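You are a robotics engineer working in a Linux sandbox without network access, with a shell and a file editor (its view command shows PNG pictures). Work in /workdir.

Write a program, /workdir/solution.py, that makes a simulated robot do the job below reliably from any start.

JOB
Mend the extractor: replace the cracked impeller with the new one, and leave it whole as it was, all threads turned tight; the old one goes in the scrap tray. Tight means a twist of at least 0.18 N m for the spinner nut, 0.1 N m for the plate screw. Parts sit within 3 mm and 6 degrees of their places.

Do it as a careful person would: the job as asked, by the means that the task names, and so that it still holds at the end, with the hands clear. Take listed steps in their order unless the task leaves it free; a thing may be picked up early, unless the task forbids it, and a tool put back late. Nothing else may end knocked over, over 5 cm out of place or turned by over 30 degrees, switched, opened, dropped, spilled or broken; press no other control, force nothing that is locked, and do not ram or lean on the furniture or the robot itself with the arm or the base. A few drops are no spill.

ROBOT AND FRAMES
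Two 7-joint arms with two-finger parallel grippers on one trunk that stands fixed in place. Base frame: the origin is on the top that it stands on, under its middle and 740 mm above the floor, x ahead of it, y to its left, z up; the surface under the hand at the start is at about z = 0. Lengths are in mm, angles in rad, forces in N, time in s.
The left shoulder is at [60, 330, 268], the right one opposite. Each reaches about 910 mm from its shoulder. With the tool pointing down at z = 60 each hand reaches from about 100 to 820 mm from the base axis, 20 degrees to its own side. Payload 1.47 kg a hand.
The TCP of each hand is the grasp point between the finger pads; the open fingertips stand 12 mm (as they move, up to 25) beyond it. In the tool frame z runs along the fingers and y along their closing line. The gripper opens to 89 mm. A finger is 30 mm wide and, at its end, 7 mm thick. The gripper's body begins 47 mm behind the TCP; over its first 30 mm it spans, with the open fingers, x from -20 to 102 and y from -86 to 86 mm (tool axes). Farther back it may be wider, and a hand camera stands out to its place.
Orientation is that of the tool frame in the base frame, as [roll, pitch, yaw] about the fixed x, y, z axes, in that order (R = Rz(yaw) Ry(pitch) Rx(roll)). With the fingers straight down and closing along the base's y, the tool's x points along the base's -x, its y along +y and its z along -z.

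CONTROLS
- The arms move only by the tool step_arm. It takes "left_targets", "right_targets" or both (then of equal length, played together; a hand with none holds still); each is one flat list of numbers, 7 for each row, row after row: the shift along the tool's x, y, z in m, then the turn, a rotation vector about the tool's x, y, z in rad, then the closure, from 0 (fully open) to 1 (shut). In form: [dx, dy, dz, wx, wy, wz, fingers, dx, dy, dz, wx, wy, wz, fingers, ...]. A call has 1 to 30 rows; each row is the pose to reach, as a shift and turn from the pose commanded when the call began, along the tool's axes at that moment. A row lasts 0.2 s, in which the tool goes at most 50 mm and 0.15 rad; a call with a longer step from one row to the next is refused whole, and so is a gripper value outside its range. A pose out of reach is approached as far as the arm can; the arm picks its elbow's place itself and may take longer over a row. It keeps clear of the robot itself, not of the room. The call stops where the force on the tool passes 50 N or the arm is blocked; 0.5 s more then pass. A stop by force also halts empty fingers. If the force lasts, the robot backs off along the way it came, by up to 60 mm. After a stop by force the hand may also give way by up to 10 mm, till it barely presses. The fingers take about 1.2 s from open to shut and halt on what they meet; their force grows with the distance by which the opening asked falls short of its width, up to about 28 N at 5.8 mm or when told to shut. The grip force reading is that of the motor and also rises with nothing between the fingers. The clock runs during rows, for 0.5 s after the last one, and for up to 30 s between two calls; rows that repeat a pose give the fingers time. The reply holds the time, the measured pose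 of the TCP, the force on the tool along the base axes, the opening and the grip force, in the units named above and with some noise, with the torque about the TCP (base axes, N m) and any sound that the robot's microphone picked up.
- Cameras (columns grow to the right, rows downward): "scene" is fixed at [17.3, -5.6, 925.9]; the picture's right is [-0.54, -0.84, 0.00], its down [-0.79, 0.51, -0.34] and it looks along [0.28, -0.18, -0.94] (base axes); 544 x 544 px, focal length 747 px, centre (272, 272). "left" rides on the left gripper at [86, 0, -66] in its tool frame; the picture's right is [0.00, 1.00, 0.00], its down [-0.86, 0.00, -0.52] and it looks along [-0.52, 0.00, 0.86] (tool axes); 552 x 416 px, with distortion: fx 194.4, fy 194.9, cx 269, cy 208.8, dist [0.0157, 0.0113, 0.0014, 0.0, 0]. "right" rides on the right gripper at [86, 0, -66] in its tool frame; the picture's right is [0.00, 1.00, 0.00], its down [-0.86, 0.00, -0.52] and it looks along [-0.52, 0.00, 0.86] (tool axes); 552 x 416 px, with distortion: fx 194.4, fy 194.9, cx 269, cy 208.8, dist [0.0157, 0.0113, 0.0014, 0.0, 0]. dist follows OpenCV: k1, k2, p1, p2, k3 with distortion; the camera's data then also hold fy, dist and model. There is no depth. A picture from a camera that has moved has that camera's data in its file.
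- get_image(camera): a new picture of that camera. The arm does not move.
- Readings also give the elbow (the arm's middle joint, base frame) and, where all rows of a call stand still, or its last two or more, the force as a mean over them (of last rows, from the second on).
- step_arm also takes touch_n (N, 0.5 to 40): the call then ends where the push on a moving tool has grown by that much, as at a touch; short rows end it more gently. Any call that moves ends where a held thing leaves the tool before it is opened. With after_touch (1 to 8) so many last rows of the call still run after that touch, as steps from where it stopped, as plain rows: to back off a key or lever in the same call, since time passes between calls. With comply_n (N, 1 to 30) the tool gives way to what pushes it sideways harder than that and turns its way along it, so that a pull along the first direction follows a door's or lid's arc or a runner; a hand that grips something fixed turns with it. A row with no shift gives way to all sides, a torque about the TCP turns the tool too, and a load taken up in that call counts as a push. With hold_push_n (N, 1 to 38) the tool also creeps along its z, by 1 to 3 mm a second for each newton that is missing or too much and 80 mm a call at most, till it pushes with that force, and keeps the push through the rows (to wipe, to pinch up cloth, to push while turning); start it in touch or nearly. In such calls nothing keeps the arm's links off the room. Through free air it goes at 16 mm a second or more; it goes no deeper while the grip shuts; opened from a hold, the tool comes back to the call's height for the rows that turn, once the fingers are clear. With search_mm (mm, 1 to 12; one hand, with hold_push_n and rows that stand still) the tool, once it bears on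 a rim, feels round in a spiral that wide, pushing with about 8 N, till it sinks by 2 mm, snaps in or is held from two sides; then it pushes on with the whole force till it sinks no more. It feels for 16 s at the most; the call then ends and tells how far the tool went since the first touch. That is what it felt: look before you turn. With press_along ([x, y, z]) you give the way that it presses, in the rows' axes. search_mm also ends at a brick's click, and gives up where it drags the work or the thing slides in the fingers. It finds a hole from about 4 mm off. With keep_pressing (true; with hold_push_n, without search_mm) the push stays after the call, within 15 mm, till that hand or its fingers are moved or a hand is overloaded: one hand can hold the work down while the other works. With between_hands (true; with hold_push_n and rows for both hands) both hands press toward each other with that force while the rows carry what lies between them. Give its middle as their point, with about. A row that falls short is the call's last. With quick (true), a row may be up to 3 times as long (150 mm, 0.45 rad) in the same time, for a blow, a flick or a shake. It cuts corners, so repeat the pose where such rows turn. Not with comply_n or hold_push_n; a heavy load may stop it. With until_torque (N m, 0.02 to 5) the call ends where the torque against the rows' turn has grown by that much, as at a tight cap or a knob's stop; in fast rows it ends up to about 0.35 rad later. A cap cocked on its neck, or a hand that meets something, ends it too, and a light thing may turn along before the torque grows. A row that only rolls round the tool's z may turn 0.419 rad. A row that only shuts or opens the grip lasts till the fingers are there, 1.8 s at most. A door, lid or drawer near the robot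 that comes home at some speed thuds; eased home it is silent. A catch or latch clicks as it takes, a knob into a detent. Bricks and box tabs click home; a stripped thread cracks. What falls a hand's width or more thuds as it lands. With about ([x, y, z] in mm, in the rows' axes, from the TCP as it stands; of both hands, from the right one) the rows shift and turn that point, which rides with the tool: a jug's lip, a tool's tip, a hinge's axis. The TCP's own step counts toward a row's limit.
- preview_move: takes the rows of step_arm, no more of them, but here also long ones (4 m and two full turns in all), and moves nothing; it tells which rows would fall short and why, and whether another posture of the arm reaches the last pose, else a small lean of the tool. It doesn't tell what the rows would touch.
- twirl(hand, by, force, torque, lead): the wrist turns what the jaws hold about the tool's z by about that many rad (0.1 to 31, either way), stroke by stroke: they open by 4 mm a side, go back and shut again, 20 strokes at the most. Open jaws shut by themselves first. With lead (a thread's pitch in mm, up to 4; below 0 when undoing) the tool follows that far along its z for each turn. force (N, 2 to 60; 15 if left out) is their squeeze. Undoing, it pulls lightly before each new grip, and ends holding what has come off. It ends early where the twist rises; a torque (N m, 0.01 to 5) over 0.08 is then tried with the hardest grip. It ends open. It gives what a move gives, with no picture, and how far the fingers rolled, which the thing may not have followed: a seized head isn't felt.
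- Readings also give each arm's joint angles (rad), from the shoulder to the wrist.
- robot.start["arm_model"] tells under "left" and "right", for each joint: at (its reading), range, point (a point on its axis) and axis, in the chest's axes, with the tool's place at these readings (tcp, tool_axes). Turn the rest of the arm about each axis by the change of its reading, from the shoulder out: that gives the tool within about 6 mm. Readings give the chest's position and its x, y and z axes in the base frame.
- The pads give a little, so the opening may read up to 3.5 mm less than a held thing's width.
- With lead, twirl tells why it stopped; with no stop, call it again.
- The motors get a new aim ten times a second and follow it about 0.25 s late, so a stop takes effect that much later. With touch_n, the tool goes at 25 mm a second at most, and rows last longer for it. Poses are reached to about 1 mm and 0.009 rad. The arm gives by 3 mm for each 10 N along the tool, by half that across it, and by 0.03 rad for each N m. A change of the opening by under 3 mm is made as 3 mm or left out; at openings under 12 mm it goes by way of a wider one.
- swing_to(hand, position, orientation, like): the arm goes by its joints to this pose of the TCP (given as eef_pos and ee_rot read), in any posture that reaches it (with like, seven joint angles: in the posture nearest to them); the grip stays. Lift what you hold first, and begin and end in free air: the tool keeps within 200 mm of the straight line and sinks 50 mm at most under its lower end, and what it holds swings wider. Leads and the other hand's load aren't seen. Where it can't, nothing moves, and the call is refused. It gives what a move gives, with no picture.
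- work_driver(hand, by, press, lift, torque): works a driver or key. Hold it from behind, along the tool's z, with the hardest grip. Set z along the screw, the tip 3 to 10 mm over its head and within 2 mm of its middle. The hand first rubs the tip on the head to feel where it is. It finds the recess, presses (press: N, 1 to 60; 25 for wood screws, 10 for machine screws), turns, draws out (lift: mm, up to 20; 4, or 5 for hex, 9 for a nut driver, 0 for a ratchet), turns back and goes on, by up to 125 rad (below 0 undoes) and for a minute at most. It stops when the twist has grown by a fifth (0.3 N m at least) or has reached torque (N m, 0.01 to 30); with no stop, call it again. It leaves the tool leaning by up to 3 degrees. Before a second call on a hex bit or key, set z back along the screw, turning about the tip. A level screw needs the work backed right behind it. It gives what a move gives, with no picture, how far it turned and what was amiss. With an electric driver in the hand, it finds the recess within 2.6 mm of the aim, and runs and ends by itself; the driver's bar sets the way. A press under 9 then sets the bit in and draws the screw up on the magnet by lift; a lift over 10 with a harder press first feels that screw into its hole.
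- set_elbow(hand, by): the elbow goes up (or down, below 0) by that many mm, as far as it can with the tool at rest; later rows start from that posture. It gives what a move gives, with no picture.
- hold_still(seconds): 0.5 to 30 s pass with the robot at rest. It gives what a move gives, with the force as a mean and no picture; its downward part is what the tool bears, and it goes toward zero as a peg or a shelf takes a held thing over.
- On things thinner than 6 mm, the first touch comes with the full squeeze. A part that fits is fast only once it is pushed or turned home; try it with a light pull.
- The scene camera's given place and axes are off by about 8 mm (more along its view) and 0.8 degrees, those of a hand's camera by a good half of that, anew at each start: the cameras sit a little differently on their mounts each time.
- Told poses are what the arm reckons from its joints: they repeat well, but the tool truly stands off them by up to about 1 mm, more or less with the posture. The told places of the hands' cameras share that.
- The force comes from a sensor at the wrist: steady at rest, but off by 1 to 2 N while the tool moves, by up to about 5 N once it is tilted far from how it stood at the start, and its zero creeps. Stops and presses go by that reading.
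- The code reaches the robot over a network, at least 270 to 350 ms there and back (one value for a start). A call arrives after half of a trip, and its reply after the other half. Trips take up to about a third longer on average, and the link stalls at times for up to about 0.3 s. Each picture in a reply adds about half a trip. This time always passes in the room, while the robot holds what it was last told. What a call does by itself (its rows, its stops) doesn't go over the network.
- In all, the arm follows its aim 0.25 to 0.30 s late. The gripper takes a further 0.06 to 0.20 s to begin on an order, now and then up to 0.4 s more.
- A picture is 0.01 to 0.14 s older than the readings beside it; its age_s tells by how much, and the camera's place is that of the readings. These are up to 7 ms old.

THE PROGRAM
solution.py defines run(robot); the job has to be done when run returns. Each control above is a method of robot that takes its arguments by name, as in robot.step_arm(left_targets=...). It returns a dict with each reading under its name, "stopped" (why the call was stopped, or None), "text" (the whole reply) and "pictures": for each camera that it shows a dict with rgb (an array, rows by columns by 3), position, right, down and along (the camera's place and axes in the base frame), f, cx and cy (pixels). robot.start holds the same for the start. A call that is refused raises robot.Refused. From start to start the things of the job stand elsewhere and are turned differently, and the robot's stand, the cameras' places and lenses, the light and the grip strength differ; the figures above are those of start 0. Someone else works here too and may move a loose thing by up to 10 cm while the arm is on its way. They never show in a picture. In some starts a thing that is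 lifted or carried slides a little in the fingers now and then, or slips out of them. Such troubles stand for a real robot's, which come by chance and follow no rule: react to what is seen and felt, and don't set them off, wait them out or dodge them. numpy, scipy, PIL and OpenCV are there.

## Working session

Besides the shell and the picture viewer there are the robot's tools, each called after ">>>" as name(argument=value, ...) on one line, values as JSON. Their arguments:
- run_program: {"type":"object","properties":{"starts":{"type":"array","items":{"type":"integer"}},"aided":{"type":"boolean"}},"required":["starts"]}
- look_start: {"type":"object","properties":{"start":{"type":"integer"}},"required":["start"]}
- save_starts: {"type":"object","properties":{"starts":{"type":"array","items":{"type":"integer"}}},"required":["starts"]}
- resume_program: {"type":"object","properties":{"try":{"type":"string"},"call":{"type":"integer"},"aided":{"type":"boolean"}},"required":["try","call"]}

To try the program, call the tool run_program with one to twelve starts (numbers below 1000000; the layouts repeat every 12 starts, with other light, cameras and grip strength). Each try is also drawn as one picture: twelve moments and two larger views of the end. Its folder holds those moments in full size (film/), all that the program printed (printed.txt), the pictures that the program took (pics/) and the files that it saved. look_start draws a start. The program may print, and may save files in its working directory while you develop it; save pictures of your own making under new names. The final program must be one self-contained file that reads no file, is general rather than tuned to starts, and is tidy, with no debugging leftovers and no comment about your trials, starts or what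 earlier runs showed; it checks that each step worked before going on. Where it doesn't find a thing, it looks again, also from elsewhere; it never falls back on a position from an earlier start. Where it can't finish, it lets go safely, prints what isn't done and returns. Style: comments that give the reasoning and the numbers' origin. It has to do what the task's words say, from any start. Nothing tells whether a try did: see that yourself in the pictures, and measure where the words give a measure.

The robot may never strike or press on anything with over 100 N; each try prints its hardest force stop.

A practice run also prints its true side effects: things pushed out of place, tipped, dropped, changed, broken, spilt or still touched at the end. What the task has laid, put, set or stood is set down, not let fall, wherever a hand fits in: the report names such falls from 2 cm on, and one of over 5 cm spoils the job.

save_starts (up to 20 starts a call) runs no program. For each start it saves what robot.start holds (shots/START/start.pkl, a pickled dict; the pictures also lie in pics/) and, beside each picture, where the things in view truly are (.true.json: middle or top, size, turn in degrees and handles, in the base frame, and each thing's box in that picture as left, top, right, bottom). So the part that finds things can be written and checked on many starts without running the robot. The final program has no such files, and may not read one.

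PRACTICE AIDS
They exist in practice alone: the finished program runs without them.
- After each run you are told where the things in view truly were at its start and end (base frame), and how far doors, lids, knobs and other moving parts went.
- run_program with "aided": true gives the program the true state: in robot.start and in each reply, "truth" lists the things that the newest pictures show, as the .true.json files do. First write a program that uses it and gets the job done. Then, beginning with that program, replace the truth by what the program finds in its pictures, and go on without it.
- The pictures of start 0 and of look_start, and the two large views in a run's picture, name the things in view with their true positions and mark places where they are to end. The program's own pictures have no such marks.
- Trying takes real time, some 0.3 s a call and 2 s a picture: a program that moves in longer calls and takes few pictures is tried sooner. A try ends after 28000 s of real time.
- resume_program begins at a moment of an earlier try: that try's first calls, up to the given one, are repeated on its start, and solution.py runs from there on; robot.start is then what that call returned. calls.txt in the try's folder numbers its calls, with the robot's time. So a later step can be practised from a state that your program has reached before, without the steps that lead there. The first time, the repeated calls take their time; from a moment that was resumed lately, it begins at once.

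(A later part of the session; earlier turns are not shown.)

>>> run_program(starts=[36,37,38,39,40,41,42,43,44,45,46,47], aided=true)

```text
start 36: the program ran to its end; ended at 109 s after 64 calls; force stops 0; side effects: none; picture: runs/034_start36/film.png
truly, at the start (base frame, mm): fan housing middle [237.0, -176.0, 31.0], turned -102.0 degrees; new impeller middle [190.0, 25.0, 17.0], turned -106.0 degrees; inlet plate middle [220.0, -173.0, 59.0], turned -102.0 degrees; spinner nut middle [220.0, -173.0, 52.0], turned -102.0 degrees; fan grille middle [220.0, -173.0, 73.0], turned -102.0 degrees; cracked impeller middle [220.0, -173.0, 29.0], turned -102.0 degrees; scrap tray top [234.0, -389.0, 4.0], turned -109.0 degrees; fan leaflet middle [525.0, -156.0, 133.0], turned -93.0 degrees; scrap tray middle [234.0, -389.0, 15.0], turned -109.0 degrees
truly, at the end (base frame, mm): fan housing middle [238.0, -176.0, 31.0], turned -102.0 degrees; new impeller middle [190.0, 25.0, 17.0], turned -106.0 degrees; inlet plate middle [221.0, -173.0, 59.0], turned -102.0 degrees; spinner nut middle [221.0, -173.0, 52.0], turned -102.0 degrees; plate screw middle [233.0, -113.0, 51.0], turned -102.0 degrees; plate screw middle [209.0, -233.0, 51.0], turned -102.0 degrees; fan grille middle [221.0, -173.0, 73.0], turned -102.0 degrees; cracked impeller middle [221.0, -173.0, 29.0], turned -102.0 degrees; scrap tray top [234.0, -389.0, 4.0], turned -109.0 degrees; fan leaflet middle [525.0, -156.0, 133.0], turned -93.0 degrees; scrap tray middle [234.0, -389.0, 15.0], turned -109.0 degrees; screwdriver stand middle [53.0, -524.0, 43.0], turned -121.0 degrees
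While taking off the grille: the other hand missed the spout.
While freeing the hands: the left hand has no way back to its rest.
== FAILED taking off the grille

start 37: the program ran to its end; ended at 224 s after 124 calls; force stops 0; side effects: none; picture: runs/034_start37/film.png
truly, at the start (base frame, mm): fan housing middle [175.0, -135.0, 31.0], turned -29.0 degrees; new impeller middle [182.0, 126.0, 17.0], turned -155.0 degrees; inlet plate middle [167.0, -150.0, 59.0], turned -29.0 degrees; spinner nut middle [167.0, -150.0, 52.0], turned -29.0 degrees; plate screw middle [220.0, -180.0, 51.0], turned -29.0 degrees; fan grille middle [167.0, -150.0, 73.0], turned -29.0 degrees; cracked impeller middle [167.0, -150.0, 29.0], turned -29.0 degrees; scrap tray top [322.0, -402.0, 4.0], turned -68.0 degrees; fan leaflet middle [492.0, -60.0, 133.0], turned -77.0 degrees; scrap tray middle [322.0, -402.0, 15.0], turned -68.0 degrees
truly, at the end (base frame, mm): fan housing middle [194.0, -115.0, 31.0], turned -25.0 degrees; new impeller middle [182.0, 126.0, 17.0], turned -155.0 degrees; inlet plate middle [187.0, -131.0, 59.0], turned -25.0 degrees; spinner nut middle [187.0, -131.0, 52.0], turned -25.0 degrees; plate screw middle [132.0, -105.0, 51.0], turned -25.0 degrees; plate screw middle [242.0, -157.0, 51.0], turned -25.0 degrees; fan grille middle [187.0, -131.0, 73.0], turned -25.0 degrees; cracked impeller middle [187.0, -131.0, 29.0], turned -25.0 degrees; scrap tray top [322.0, -402.0, 4.0], turned -68.0 degrees; cross screwdriver middle [136.0, -471.0, 114.0], turned -90.0 degrees; scrap tray middle [322.0, -402.0, 15.0], turned -68.0 degrees; screwdriver stand middle [111.0, -503.0, 43.0], turned -85.0 degrees; fan leaflet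 middle [492.0, -60.0, 133.0], turned -77.0 degrees
While taking off the grille: the other hand missed the spout.
While taking off the grille: the other hand missed the spout.
While taking off the grille: the other hand missed the spout.
== FAILED taking off the grille

start 38: the program ran to its end; ended at 380 s after 216 calls; force stops 0; side effects: none; picture: runs/034_start38/film.png
truly, at the start (base frame, mm): fan housing middle [193.0, -96.0, 31.0], turned -77.0 degrees; new impeller middle [158.0, 90.0, 17.0], turned -149.0 degrees; inlet plate middle [176.0, -100.0, 59.0], turned -77.0 degrees; spinner nut middle [176.0, -100.0, 52.0], turned -77.0 degrees; plate screw middle [190.0, -160.0, 51.0], turned -77.0 degrees; fan grille middle [176.0, -100.0, 73.0], turned -77.0 degrees; cracked impeller middle [176.0, -100.0, 29.0], turned -77.0 degrees; scrap tray top [313.0, -310.0, 4.0], turned -108.0 degrees; fan leaflet middle [460.0, 16.0, 133.0], turned -94.0 degrees; scrap tray middle [313.0, -310.0, 15.0], turned -108.0 degrees
truly, at the end (base frame, mm): fan housing middle [193.0, -97.0, 31.0], turned -77.0 degrees; new impeller middle [158.0, 90.0, 17.0], turned -149.0 degrees; inlet plate middle [176.0, -101.0, 59.0], turned -77.0 degrees; spinner nut middle [176.0, -101.0, 52.0], turned -77.0 degrees; plate screw middle [162.0, -42.0, 51.0], turned -77.0 degrees; plate screw middle [190.0, -161.0, 51.0], turned -77.0 degrees; fan grille middle [281.0, -541.0, 16.0], turned 136.0 degrees; cracked impeller middle [176.0, -101.0, 29.0], turned -77.0 degrees; scrap tray top [313.0, -310.0, 4.0], turned -108.0 degrees; cross screwdriver middle [113.0, -429.0, 114.0], turned -124.0 degrees; scrap tray middle [313.0, -310.0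, 15.0], turned -108.0 degrees; screwdriver stand middle [87.0, -457.0, 43.0], turned -89.0 degrees
While taking off the grille: the other hand missed the spout.
While undoing the plate screws: the fingers don't get hold of the driver.
While undoing the plate screws: the fingers don't get hold of the driver.
While undoing the plate screws: the fingers don't get hold of the driver.
== FAILED undoing the plate screws

start 39: the program ran to its end; ended at 468 s after 200 calls; force stops 0; side effects: xf driver is still touched; picture: runs/034_start39/film.png
truly, at the start (base frame, mm): fan housing middle [184.0, -141.0, 31.0], turned -97.0 degrees; new impeller middle [214.0, 71.0, 17.0], turned 61.0 degrees; inlet plate middle [167.0, -139.0, 59.0], turned -97.0 degrees; spinner nut middle [167.0, -139.0, 52.0], turned -97.0 degrees; fan grille middle [167.0, -139.0, 73.0], turned -97.0 degrees; cracked impeller middle [167.0, -139.0, 29.0], turned -97.0 degrees; scrap tray top [239.0, -436.0, 4.0], turned -75.0 degrees; fan leaflet middle [496.0, -272.0, 133.0], turned -79.0 degrees; scrap tray middle [239.0, -436.0, 15.0], turned -75.0 degrees; screwdriver stand middle [51.0, -499.0, 43.0], turned -61.0 degrees
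truly, at the end (base frame, mm): fan housing middle [184.0, -140.0, 31.0], turned -97.0 degrees; new impeller middle [214.0, 71.0, 17.0], turned 61.0 degrees; inlet plate middle [167.0, -138.0, 59.0], turned -97.0 degrees; spinner nut middle [167.0, -138.0, 52.0], turned -97.0 degrees; plate screw middle [174.0, -77.0, 53.0], turned -156.0 degrees; plate screw middle [159.0, -198.0, 57.0], turned -176.0 degrees; fan grille middle [400.0, 62.0, 16.0], turned 52.0 degrees; cracked impeller middle [167.0, -138.0, 29.0], turned -97.0 degrees; scrap tray top [239.0, -436.0, 4.0], turned -75.0 degrees; cross screwdriver middle [63.0, -464.0, 165.0], turned 109.0 degrees; screwdriver stand middle [53.0, -496.0, 43.0], turned -59.0 degrees; scrap tray middle [239.0, -436.0, 15.0], turned -75.0 degrees
While undoing the plate screws: a plate screw doesn't come out.
While freeing the hands: the driver doesn't go into its place.
== FAILED undoing the plate screws

start 40: the program ran to its end; ended at 156 s after 91 calls; force stops 0; side effects: none; picture: runs/034_start40/film.png
truly, at the start (base frame, mm): fan housing middle [241.0, -50.0, 31.0], turned 51.0 degrees; new impeller middle [10.0, -165.0, 17.0], turned -151.0 degrees; inlet plate middle [255.0, -61.0, 59.0], turned 51.0 degrees; spinner nut middle [255.0, -61.0, 52.0], turned 51.0 degrees; fan grille middle [255.0, -61.0, 73.0], turned 51.0 degrees; cracked impeller middle [255.0, -61.0, 29.0], turned 51.0 degrees; scrap tray top [126.0, 174.0, 4.0], turned 95.0 degrees; cross screwdriver middle [292.0, 350.0, 114.0], turned 117.0 degrees; screwdriver stand middle [299.0, 389.0, 43.0], turned 122.0 degrees
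truly, at the end (base frame, mm): fan housing middle [242.0, -47.0, 31.0], turned 51.0 degrees; new impeller middle [10.0, -165.0, 17.0], turned -151.0 degrees; inlet plate middle [255.0, -58.0, 59.0], turned 51.0 degrees; spinner nut middle [255.0, -58.0, 52.0], turned 51.0 degrees; plate screw middle [217.0, -106.0, 51.0], turned 51.0 degrees; plate screw middle [293.0, -10.0, 51.0], turned 51.0 degrees; fan grille middle [255.0, -58.0, 73.0], turned 51.0 degrees; cracked impeller middle [255.0, -58.0, 29.0], turned 51.0 degrees; scrap tray top [126.0, 174.0, 4.0], turned 95.0 degrees; cross screwdriver middle [292.0, 350.0, 114.0], turned 117.0 degrees; screwdriver stand middle [299.0, 389.0, 43.0], turned 122.0 degrees; scrap tray middle [126.0, 174.0, 15.0], turned 95.0 degrees
While taking off the grille: the other hand doesn't get to the spout.
While taking off the grille: the other hand doesn't get to the spout.
While taking off the grille: the other hand doesn't get to the spout.
== FAILED taking off the grille

start 41: the program ran to its end; ended at 780 s after 345 calls; force stops 0; side effects: none; picture: runs/034_start41/film.png
truly, at the start (base frame, mm): fan housing middle [230.0, -57.0, 31.0], turned -110.0 degrees; inlet plate middle [214.0, -51.0, 59.0], turned -110.0 degrees; spinner nut middle [214.0, -51.0, 52.0], turned -110.0 degrees; plate screw middle [235.0, 6.0, 51.0], turned -110.0 degrees; plate screw middle [193.0, -109.0, 51.0], turned -110.0 degrees; fan grille middle [214.0, -51.0, 73.0], turned -110.0 degrees; cracked impeller middle [214.0, -51.0, 29.0], turned -110.0 degrees; scrap tray top [241.0, -305.0, 4.0], turned -89.0 degrees; fan leaflet middle [483.0, -150.0, 133.0], turned -94.0 degrees; cross screwdriver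 middle [196.0, -435.0, 114.0], turned -89.0 degrees; scrap tray middle [241.0, -305.0, 15.0], turned -89.0 degrees; screwdriver stand middle [172.0, -467.0, 43.0], turned -84.0 degrees
truly, at the end (base frame, mm): fan housing middle [217.0, -63.0, 31.0], turned -103.0 degrees; new impeller middle [121.0, 131.0, 17.0], turned 90.0 degrees; inlet plate middle [200.0, -59.0, 59.0], turned -103.0 degrees; spinner nut middle [200.0, -59.0, 52.0], turned -103.0 degrees; plate screw middle [213.0, 1.0, 57.0], turned 111.0 degrees; plate screw middle [186.0, -118.0, 57.0], turned -165.0 degrees; fan grille middle [301.0, 218.0, 16.0], turned -24.0 degrees; cracked impeller middle [200.0, -59.0, 29.0], turned -103.0 degrees; scrap tray top [241.0, -305.0, 4.0], turned -89.0 degrees; cross screwdriver middle [197.0, -429.0, 114.0], turned -104.0 degrees; scrap tray middle [241.0, -305.0, 15.0], turned -89.0 degrees; fan leaflet middle [483.0, -150.0, 133.0], turned -94.0 degrees; screwdriver stand middle [172.0, -461.0, 43.0], turned -83.0 degrees
While undoing the plate screws: a plate screw doesn't come out.
While undoing the plate screws: a plate screw doesn't come out.
While undoing the plate screws: a plate screw doesn't come out.
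== FAILED undoing the plate screws

start 42: the program ran to its end; ended at 229 s after 150 calls; force stops 0; side effects: none; picture: runs/034_start42/film.png
truly, at the start (base frame, mm): fan housing middle [185.0, -31.0, 31.0], turned -36.0 degrees; new impeller middle [210.0, 236.0, 17.0], turned -103.0 degrees; inlet plate middle [175.0, -45.0, 59.0], turned -36.0 degrees; spinner nut middle [175.0, -45.0, 52.0], turned -36.0 degrees; plate screw middle [225.0, -81.0, 51.0], turned -36.0 degrees; fan grille middle [175.0, -45.0, 73.0], turned -36.0 degrees; cracked impeller middle [175.0, -45.0, 29.0], turned -36.0 degrees; scrap tray top [270.0, -271.0, 4.0], turned -83.0 degrees; cross screwdriver middle [198.0, -421.0, 114.0], turned -98.0 degrees; fan leaflet middle [495.0, -136.0, 133.0], turned -89.0 degrees; screwdriver stand middle [169.0, -449.0, 43.0], turned -93.0 degrees; scrap tray middle [270.0, -271.0, 15.0], turned -83.0 degrees
truly, at the end (base frame, mm): fan housing middle [185.0, -31.0, 31.0], turned -36.0 degrees; new impeller middle [210.0, 236.0, 17.0], turned -103.0 degrees; inlet plate middle [175.0, -45.0, 59.0], turned -36.0 degrees; spinner nut middle [175.0, -45.0, 52.0], turned -36.0 degrees; plate screw middle [126.0, -10.0, 51.0], turned -36.0 degrees; fan grille middle [175.0, -45.0, 73.0], turned -36.0 degrees; cracked impeller middle [175.0, -45.0, 29.0], turned -36.0 degrees; scrap tray top [270.0, -271.0, 4.0], turned -83.0 degrees; cross screwdriver middle [198.0, -421.0, 114.0], turned -98.0 degrees; scrap tray middle [270.0, -271.0, 15.0], turned -83.0 degrees; screwdriver stand middle [169.0, -449.0, 43.0], turned -93.0 degrees; fan leaflet middle [495.0, -136.0, 133.0], turned -89.0 degrees
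While finding the things: the left camera's pictures of the grille don't agree.
While finding the things: the left camera's pictures of the grille don't agree.
While finding the things: the left camera's pictures of the grille don't agree.
== FAILED finding the things

start 43: the program ran to its end; ended at 86 s after 42 calls; force stops 0; side effects: none; picture: runs/034_start43/film.png
truly, at the start (base frame, mm): fan housing middle [85.0, 158.0, 31.0], turned -96.0 degrees; new impeller middle [265.0, 260.0, 17.0], turned -82.0 degrees; inlet plate middle [67.0, 160.0, 59.0], turned -96.0 degrees; fan grille middle [67.0, 160.0, 73.0], turned -96.0 degrees; cracked impeller middle [67.0, 160.0, 29.0], turned -96.0 degrees; scrap tray top [276.0, -66.0, 4.0], turned -104.0 degrees; fan leaflet middle [486.0, 38.0, 133.0], turned -94.0 degrees; scrap tray middle [276.0, -66.0, 15.0], turned -104.0 degrees; cross screwdriver middle [58.0, -108.0, 114.0], turned -57.0 degrees
truly, at the end (base frame, mm): fan housing middle [85.0, 158.0, 31.0], turned -96.0 degrees; new impeller middle [265.0, 260.0, 17.0], turned -82.0 degrees; inlet plate middle [67.0, 160.0, 59.0], turned -96.0 degrees; plate screw middle [73.0, 221.0, 51.0], turned -96.0 degrees; plate screw middle [61.0, 100.0, 51.0], turned -96.0 degrees; fan grille middle [67.0, 160.0, 73.0], turned -96.0 degrees; cracked impeller middle [67.0, 160.0, 29.0], turned -96.0 degrees; scrap tray top [276.0, -66.0, 4.0], turned -104.0 degrees; cross screwdriver middle [58.0, -108.0, 114.0], turned -57.0 degrees
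While making room to work: no hand can reach the grille.
While making room to work: no hand can reach the grille.
While making room to work: no hand can reach the grille.
== FAILED making room to work

start 44: the program ran to its end; ended at 478 s after 242 calls; force stops 0; side effects: xf driver is still touched; picture: runs/034_start44/film.png
truly, at the start (base frame, mm): fan housing middle [204.0, -123.0, 31.0], turned -44.0 degrees; new impeller middle [289.0, 82.0, 17.0], turned 147.0 degrees; inlet plate middle [192.0, -135.0, 59.0], turned -44.0 degrees; spinner nut middle [192.0, -135.0, 52.0], turned -44.0 degrees; plate screw middle [148.0, -93.0, 51.0], turned -44.0 degrees; plate screw middle [235.0, -178.0, 51.0], turned -44.0 degrees; fan grille middle [192.0, -135.0, 73.0], turned -44.0 degrees; cracked impeller middle [192.0, -135.0, 29.0], turned -44.0 degrees; scrap tray top [233.0, -438.0, 4.0], turned -102.0 degrees; fan leaflet middle [504.0, -170.0, 133.0], turned -93.0 degrees; scrap tray middle [233.0, -438.0, 15.0], turned -102.0 degrees
truly, at the end (base frame, mm): fan housing middle [203.0, -124.0, 31.0], turned -46.0 degrees; new impeller middle [289.0, 82.0, 17.0], turned 147.0 degrees; inlet plate middle [191.0, -136.0, 59.0], turned -46.0 degrees; spinner nut middle [191.0, -136.0, 52.0], turned -46.0 degrees; plate screw middle [148.0, -93.0, 56.0], turned -66.0 degrees; plate screw middle [233.0, -180.0, 56.0], turned 83.0 degrees; fan grille middle [402.0, -559.0, 16.0], turned 151.0 degrees; cracked impeller middle [191.0, -136.0, 29.0], turned -46.0 degrees; scrap tray top [233.0, -438.0, 4.0], turned -102.0 degrees; cross screwdriver middle [47.0, -513.0, 154.0], turned -75.0 degrees; screwdriver stand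 middle [26.0, -543.0, 43.0], turned -80.0 degrees; scrap tray middle [233.0, -438.0, 15.0], turned -102.0 degrees
While undoing the plate screws: the driver doesn't go into its place.
While freeing the hands: the driver doesn't go into its place.
== FAILED undoing the plate screws

start 45: the program ran to its end; ended at 195 s after 108 calls; force stops 0; side effects: none; picture: runs/034_start45/film.png
truly, at the start (base frame, mm): fan housing middle [191.0, 111.0, 31.0], turned -97.0 degrees; new impeller middle [216.0, 406.0, 17.0], turned -167.0 degrees; inlet plate middle [174.0, 113.0, 59.0], turned -97.0 degrees; fan grille middle [174.0, 113.0, 73.0], turned -97.0 degrees; cracked impeller middle [174.0, 113.0, 29.0], turned -97.0 degrees; scrap tray top [246.0, -119.0, 4.0], turned -90.0 degrees; fan leaflet middle [472.0, 102.0, 133.0], turned -99.0 degrees; cross screwdriver middle [133.0, -106.0, 114.0], turned -97.0 degrees; scrap tray middle [246.0, -119.0, 15.0], turned -90.0 degrees; screwdriver stand middle [105.0, -134.0, 43.0], turned -92.0 degrees
truly, at the end (base frame, mm): fan housing middle [190.0, 110.0, 31.0], turned -97.0 degrees; new impeller middle [216.0, 406.0, 17.0], turned -167.0 degrees; inlet plate middle [173.0, 112.0, 59.0], turned -97.0 degrees; spinner nut middle [173.0, 112.0, 52.0], turned -97.0 degrees; plate screw middle [181.0, 172.0, 51.0], turned -97.0 degrees; plate screw middle [165.0, 51.0, 51.0], turned -97.0 degrees; fan grille middle [173.0, 112.0, 73.0], turned -97.0 degrees; cracked impeller middle [173.0, 112.0, 29.0], turned -97.0 degrees; scrap tray top [246.0, -119.0, 4.0], turned -90.0 degrees; cross screwdriver middle [133.0, -106.0, 114.0], turned -97.0 degrees; fan leaflet middle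 [472.0, 102.0, 133.0], turned -99.0 degrees; scrap tray middle [246.0, -119.0, 15.0], turned -90.0 degrees
While taking off the grille: the other hand missed the spout.
While taking off the grille: the other hand missed the spout.
While taking off the grille: the other hand missed the spout.
== FAILED taking off the grille

start 46: the program ran to its end; ended at 83 s after 43 calls; force stops 0; side effects: none; picture: runs/034_start46/film.png
truly, at the start (base frame, mm): fan housing middle [89.0, -154.0, 31.0], turned -87.0 degrees; new impeller middle [133.0, 2.0, 17.0], turned 165.0 degrees; inlet plate middle [72.0, -155.0, 59.0], turned -87.0 degrees; fan grille middle [72.0, -155.0, 73.0], turned -87.0 degrees; cracked impeller middle [72.0, -155.0, 29.0], turned -87.0 degrees; scrap tray top [227.0, -358.0, 4.0], turned -82.0 degrees; fan leaflet middle [437.0, -250.0, 133.0], turned -85.0 degrees; scrap tray middle [227.0, -358.0, 15.0], turned -82.0 degrees
truly, at the end (base frame, mm): fan housing middle [89.0, -154.0, 31.0], turned -87.0 degrees; new impeller middle [133.0, 2.0, 17.0], turned 165.0 degrees; inlet plate middle [72.0, -155.0, 59.0], turned -87.0 degrees; spinner nut middle [72.0, -155.0, 52.0], turned -87.0 degrees; plate screw middle [69.0, -94.0, 51.0], turned -87.0 degrees; plate screw middle [75.0, -216.0, 51.0], turned -87.0 degrees; fan grille middle [72.0, -155.0, 73.0], turned -87.0 degrees; cracked impeller middle [72.0, -155.0, 29.0], turned -87.0 degrees; scrap tray top [227.0, -358.0, 4.0], turned -82.0 degrees; fan leaflet middle [437.0, -250.0, 133.0], turned -85.0 degrees; cross screwdriver middle [70.0, -464.0, 114.0], turned -94.0 degrees; scrap tray middle [227.0, -358.0, 15.0], turned -82.0 degrees
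While making room to work: no hand can reach the grille.
While making room to work: no hand can reach the grille.
While making room to work: no hand can reach the grille.
== FAILED making room to work

start 47: the program ran to its end; ended at 209 s after 112 calls; force stops 0; side effects: none; picture: runs/034_start47/film.png
truly, at the start (base frame, mm): fan housing middle [231.0, -185.0, 31.0], turned -87.0 degrees; new impeller middle [176.0, 11.0, 17.0], turned 114.0 degrees; inlet plate middle [214.0, -186.0, 59.0], turned -87.0 degrees; spinner nut middle [214.0, -186.0, 52.0], turned -87.0 degrees; plate screw middle [211.0, -125.0, 51.0], turned -87.0 degrees; plate screw middle [218.0, -247.0, 51.0], turned -87.0 degrees; fan grille middle [214.0, -186.0, 73.0], turned -87.0 degrees; cracked impeller middle [214.0, -186.0, 29.0], turned -87.0 degrees; scrap tray top [271.0, -408.0, 4.0], turned -91.0 degrees; fan leaflet middle [497.0, -119.0, 133.0], turned -84.0 degrees; scrap tray middle [271.0, -408.0, 15.0], turned -91.0 degrees; screwdriver stand middle [98.0, -518.0, 43.0], turned -82.0 degrees
truly, at the end (base frame, mm): fan housing middle [231.0, -184.0, 31.0], turned -87.0 degrees; new impeller middle [176.0, 11.0, 17.0], turned 114.0 degrees; inlet plate middle [214.0, -185.0, 59.0], turned -87.0 degrees; spinner nut middle [214.0, -185.0, 52.0], turned -87.0 degrees; plate screw middle [210.0, -124.0, 51.0], turned -87.0 degrees; plate screw middle [218.0, -246.0, 51.0], turned -87.0 degrees; fan grille middle [214.0, -185.0, 73.0], turned -87.0 degrees; cracked impeller middle [214.0, -185.0, 29.0], turned -87.0 degrees; scrap tray top [271.0, -408.0, 4.0], turned -91.0 degrees; cross screwdriver middle [121.0, -485.0,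 114.0], turned -87.0 degrees; scrap tray middle [271.0, -408.0, 15.0], turned -91.0 degrees; fan leaflet middle [497.0, -119.0, 133.0], turned -84.0 degrees
While taking off the grille: the other hand missed the spout.
While taking off the grille: the other hand missed the spout.
While taking off the grille: the other hand missed the spout.
== FAILED taking off the grille
```

```bash
cd /workdir && sed -n '/== STEP 2/,$p' runs/034_start36/log.txt | cut -c1-220 | head -40; echo; sed -n '/== STEP 2/,$p' runs/034_start47/log.txt | cut -c1-220 | head -30
```

```text
== STEP 2 taking off the grille at call 46 cpu 11
  #48 t80 l travel n11  (219.9 -172.7 166.5 y-101.4 l0.1,-0.1) F[ 0.   0.1 -0.2] Mz0.00 w62.0  
    search grille (219.6 -172.4 57.7 y79.1 l0.0,0.0) 0.71
    fit[14] grille x1 (219.3 -172.6 57.7 y258.6 l0.0,0.0) share 0.91 moved 0.3 err [-0.71  0.43] dyaw 0.6 true z [58.0, 89.0] tilt 0
    fit[14] grille x1 (219.3 -172.6 57.7 y258.6 l0.0,0.0) share 0.91 moved 0.3 err [-0.71  0.43] dyaw 0.6 true z [58.0, 89.0] tilt 0
  #50 t83 l align n3  (219.9 -172.7 166.6 y-101.4 l0.1,-0.1) F[-0.2  0.  -0.2] Mz0.00 w62.0  
  #51 t84 l align n2  (218.8 -172.9 166.6 y-101.4 l0.1,-0.1) F[-0.1  0.   0. ] Mz0.01 w62.0  
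  #52 t85 l align n2  (219.6 -172.0 166.9 y-101.4 l-0.1,0.3) F[0.  0.  0.2] Mz0.00 w62.0  
  #53 t89 l fetch n14 t5 (218.8 -172.0 101.1 y-101.4 l-0.1,0.3) F[ 0.2 -0.2  0.1] Mz0.00 w62.0  
  #54 t91 l grip n1  (220.2 -172.6 101.8 y-101.5 l-0.2,0.5) F[ 2.9 -1.3  1.4] Mz-0.01 w42.0  
  #56 t95 r travel n10  (356.4 -222.7 128.5 y42.9 l30.9,-6.1) F[-0.3 -0.8 -1. ] Mz-0.03 w0.0  
  #57 t98 r take_off_grille n15 t4 (326.4 -216.7 79.1 y43.0 l30.8,-6.0) F[-0.6 -1.  -0.3] Mz-0.06 w0.0 row 14 (right hand): the force on the tool changed by as much as 
While taking off the grille: the other hand missed the spout.
  #58 t99 l free_hands n1  (220.0 -172.5 101.8 y-101.5 l-0.2,0.5) F[-2.1  1.6 -0.8] Mz-0.06 w42.0  
  #59 t100 r free_hands n1  (326.5 -216.7 79.1 y43.0 l30.8,-6.0) F[-0.4 -1.1 -0.4] Mz-0.05 w0.0  
  #60 t102 l free_hands n6 t5 (221.6 -172.8 102.0 y-101.4 l-0.3,0.3) F[ 1.4 -0.9  0.2] Mz-0.03 w42.0 row 3 (left hand): the force on the tool changed by as much as w 
  #61 t103 l free_hands n1  (221.4 -172.5 102.0 y-101.4 l-0.3,0.3) F[1.9 2.2 1.9] Mz0.00 w42.0  
  #62 t104 l grip n1  (221.2 -173.0 100.6 y-101.4 l-0.4,0.9) F[0.  0.  0.3] Mz-0.01 w62.4  
  #63 t106 l release n5  (220.5 -172.7 166.7 y-101.4 l-0.3,0.6) F[-0.2 -0.3 -0.1] Mz-0.01 w62.4  
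  #64 t108 r free_hands n7  (326.3 -217.0 145.3 y43.0 l30.8,-6.0) F[-0.6 -0.5 -0.7] Mz-0.03 w0.0  
While freeing the hands: the left hand has no way back to its rest.
== FAILED taking off the grille

== STEP 2 taking off the grille at call 46 cpu 12
  #48 t84 l travel n18  (215.0 -185.1 166.3 y-86.6 l0.0,0.0) F[0.1 0.  0.1] Mz0.01 w61.9  
    search grille (214.3 -185.0 57.7 y3.4 l0.0,0.0) 0.69
    fit[14] grille x1 (214.2 -184.8 57.7 y273.4 l0.0,0.0) share 0.93 moved 0.2 err [0.21 1.2 ] dyaw 0.4 true z [58.0, 89.0] tilt 0
    fit[14] grille x1 (214.2 -184.8 57.7 y273.4 l0.0,0.0) share 0.93 moved 0.2 err [0.21 1.2 ] dyaw 0.4 true z [58.0, 89.0] tilt 0
  #50 t87 l align n3  (215.0 -185.0 166.4 y-86.6 l0.0,0.0) F[0.  0.1 0. ] Mz0.00 w61.9  
  #51 t88 l align n2  (213.3 -185.0 167.4 y-86.7 l0.0,0.0) F[0.2 0.4 0.2] Mz-0.01 w61.9  
  #52 t89 l align n2  (214.3 -184.3 166.2 y-86.6 l0.0,0.0) F[0.2 0.4 0.1] Mz0.00 w61.9  
  #53 t93 l fetch n14 t5 (214.2 -184.4 99.8 y-86.6 l0.0,-0.1) F[0.  0.3 0.1] Mz0.01 w61.9  
  #54 t95 l grip n1  (213.8 -184.6 100.1 y-86.6 l0.0,0.0) F[0.  0.6 0.5] Mz-0.03 w42.2  
  #56 t98 r travel n10  (359.6 -198.1 128.6 y57.9 l31.4,2.1) F[ 0.2 -0.2  0.1] Mz0.00 w0.0  
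  #57 t102 r take_off_grille n15 t4 (328.3 -199.7 79.1 y57.9 l31.4,2.1) F[ 0.2 -0.6  0.9] Mz-0.01 w0.0 row 14 (right hand): the force on the tool changed by as much as 
While taking off the grille: the other hand missed the spout.
  #58 t103 l free_hands n1  (213.8 -184.5 100.1 y-86.6 l0.1,0.0) F[-0.9  3.1  1.7] Mz0.01 w42.2  
  #59 t104 r free_hands n1  (328.4 -199.8 79.2 y57.9 l31.4,2.1) F[ 0.  -0.3  0.5] Mz-0.01 w0.0  
  #60 t106 l free_hands n6 t5 (213.7 -183.4 100.4 y-86.7 l0.1,-0.1) F[-0.4  2.   0.2] Mz-0.01 w42.2 row 4 (left hand): the force on the tool changed by as much as w 
  #61 t107 l free_hands n1  (213.8 -184.6 100.3 y-86.6 l0.1,-0.1) F[-0.8  4.6  2.5] Mz0.04 w42.2  
  #62 t109 l grip n1  (213.8 -184.6 100.3 y-86.6 l0.0,0.0) F[0.2 0.4 0.1] Mz0.00 w61.9  
  #63 t111 l release n5  (213.5 -184.7 165.3 y-86.6 l0.0,0.0) F[0.1 0.4 0. ] Mz-0.01 w62.3  
  #64 t113 r free_hands n7  (328.5 -199.4 145.3 y57.9 l31.3,2.1) F[ 0.5  0.  -0.5] Mz0.01 w0.0  
  #66 t119 l travel n23  (300.6 330.0 389.2 y-26.0 l-0.1,-0.2) F[0.  0.2 0.1] Mz0.00 w61.9  
  #68 t122 r travel n9  (300.3 -330.6 390.1 y25.9 l0.0,-0.1) F[ 0.  -0.1 -0.3] Mz0.00 w0.0  
  #70 t128 l travel n24  (214.2 -184.6 166.9 y-86.6 l0.2,0.1) F[0.3 0.2 0.1] Mz0.00 w62.3  
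    search grille (214.2 -184.8 57.7 y3.4 l0.0,0.0) 0.70
    fit[15] grille x1 (214.0 -185.0 57.7 y273.5 l0.0,0.0) share 0.94 moved 0.3 err [-0.04  1.03] dyaw 0.5 true z [58.0, 89.0] tilt 0
    fit[15] grille x1 (214.0 -185.0 57.7 y273.5 l0.0,0.0) share 0.94 moved 0.3 err [-0.04  1.03] dyaw 0.5 true z [58.0, 89.0] tilt 0
  #72 t130 l align n3  (214.2 -184.5 166.9 y-86.6 l0.2,0.1) F[0.3 0.1 0.1] Mz0.00 w62.3  
  #73 t132 l align n2  (214.0 -186.3 166.7 y-86.6 l-0.2,-0.2) F[0.3 0.1 0.2] Mz0.00 w61.9  
  #74 t133 l align n2  (214.1 -184.6 166.9 y-86.6 l0.2,0.1) F[0.2 0.1 0.1] Mz-0.01 w61.9  
  #75 t137 l fetch n14 t5 (213.8 -184.5 100.8 y-86.6 l0.2,0.1) F[0.2 0.1 0.2] Mz0.00 w61.9  
```

```bash
cd /workdir && for s in 36 37 38 39 40 41 42 43 44 45 46 47; do echo "-- $s"; grep -h "easel\|== STEP [12]" runs/034_start$s/log.txt | cut -c1-330; done
```

```text
-- 36
   easel [ 425.   -155.      0.      6.24    0.      0.  ] sides (np.float64(-760.0), np.float64(480.0)) fan (219.6 -172.4 0.0 y258.6 l0.0,0.0) mounts [array([-0.71,  0.26,  5.6 , -0.05, -0.08,  0.08]), array([-3.46,  2.54, -0.72,  0.29,  0.22,  0.04])]
== STEP 1 making room to work at call 46 cpu 11
== STEP 2 taking off the grille at call 46 cpu 11
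-- 37
   easel [395.   -70.     0.     0.28   0.     0.  ] sides (np.float64(-760.0), np.float64(530.0)) fan (165.7 -150.8 0.0 y330.5 l0.0,0.0) mounts [array([-1.81,  3.05,  2.35,  0.48,  0.06,  0.1 ]), array([-6.56,  3.04,  1.83,  0.01,  2.8 , -4.67])]
== STEP 1 making room to work at call 46 cpu 12
== STEP 2 taking off the grille at call 58 cpu 13
-- 38
   easel [360.    25.     0.     6.24   0.     0.  ] sides (np.float64(-755.0), np.float64(580.0)) fan (175.7 -101.1 0.0 y284.1 l0.0,0.0) mounts [array([-5.57,  2.  ,  0.93, -0.35,  0.11, -0.65]), array([-0.2 , -0.78,  1.5 ,  0.15, -0.23, -0.1 ])]
== STEP 1 making room to work at call 46 cpu 11
== STEP 2 taking off the grille at call 46 cpu 11
-- 39
   easel [ 400.   -290.      0.      0.16    0.      0.  ] sides (np.float64(-760.0), np.float64(475.0)) fan (166.4 -140.3 0.0 y262.9 l0.0,0.0) mounts [array([ 4.32,  0.58,  7.77,  0.34, -0.26,  0.07]), array([ 0.08, -2.47, -0.58,  0.75,  0.18,  0.7 ])]
== STEP 1 making room to work at call 46 cpu 11
== STEP 2 taking off the grille at call 46 cpu 12
-- 40
   easel None sides (np.float64(-625.0), np.float64(700.0)) fan (254.7 -60.1 0.0 y51.4 l0.0,0.0) mounts [array([-1.98,  3.36,  5.27, -0.04,  0.47,  0.17]), array([-0.26,  3.32,  1.65,  0.19,  0.15,  0.02])]
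== STEP 1 making room to work at call 46 cpu 11
== STEP 2 taking off the grille at call 46 cpu 11
-- 41
   easel [ 390.   -130.      0.      6.24    0.      0.  ] sides (np.float64(-750.0), np.float64(580.0)) fan (214.3 -50.1 0.0 y249.5 l0.0,0.0) mounts [array([-2.61,  0.81, 10.33, -0.11,  0.44,  0.15]), array([-3.51,  0.95,  6.96, -0.03,  1.64, -2.42])]
== STEP 1 making room to work at call 46 cpu 11
== STEP 2 taking off the grille at call 46 cpu 11
-- 42
-- 43
   easel [390.   50.    0.    6.2   0.    0. ] sides (np.float64(-565.0), np.float64(760.0)) fan (67.8 160.1 0.0 y264.1 l0.0,0.0) mounts [array([ 0.96,  2.57,  8.29, -0.05, -0.44,  0.  ]), array([ 1.59, -0.37,  0.43,  0.12,  0.48, -0.23])]
== STEP 1 making room to work at call 34 cpu 11
-- 44
   easel [ 405.   -180.      0.      6.16    0.      0.  ] sides (np.float64(-760.0), np.float64(480.0)) fan (190.1 -136.0 0.0 y312.5 l0.0,0.0) mounts [array([ 6.96, -0.25,  4.25, -0.04, -1.49,  2.91]), array([ 5.92, -3.4 ,  2.63,  0.07, -2.06,  3.86])]
== STEP 1 making room to work at call 46 cpu 11
== STEP 2 taking off the grille at call 46 cpu 11
-- 45
   easel [380.   130.     0.     6.12   0.     0.  ] sides (np.float64(-560.0), np.float64(760.0)) fan (173.5 113.5 0.0 y263.1 l0.0,0.0) mounts [array([ 0.54, -2.45,  3.33,  0.01,  0.07,  1.44]), array([ 2.86, -1.96, 14.87, -0.47,  0.8 , -0.1 ])]
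== STEP 1 making room to work at call 46 cpu 12
== STEP 2 taking off the grille at call 46 cpu 12
-- 46
   easel [ 340.   -255.      0.      0.08    0.      0.  ] sides (np.float64(-760.0), np.float64(530.0)) fan (72.4 -154.3 0.0 y272.7 l0.0,0.0) mounts [array([-0.25,  2.27,  2.99, -0.29, -0.13,  0.11]), array([1.12, 0.95, 6.09, 0.01, 0.81, 0.  ])]
== STEP 1 making room to work at call 34 cpu 10
-- 47
   easel [ 400.   -115.      0.      0.12    0.      0.  ] sides (np.float64(-760.0), np.float64(480.0)) fan (214.3 -185.0 0.0 y273.4 l0.0,0.0) mounts [array([-0.25, -0.75, 10.48,  0.39, -0.08,  0.08]), array([ 3.83, -2.25,  0.98, -0.27,  0.85, -0.59])]
== STEP 1 making room to work at call 46 cpu 12
== STEP 2 taking off the grille at call 46 cpu 12
```

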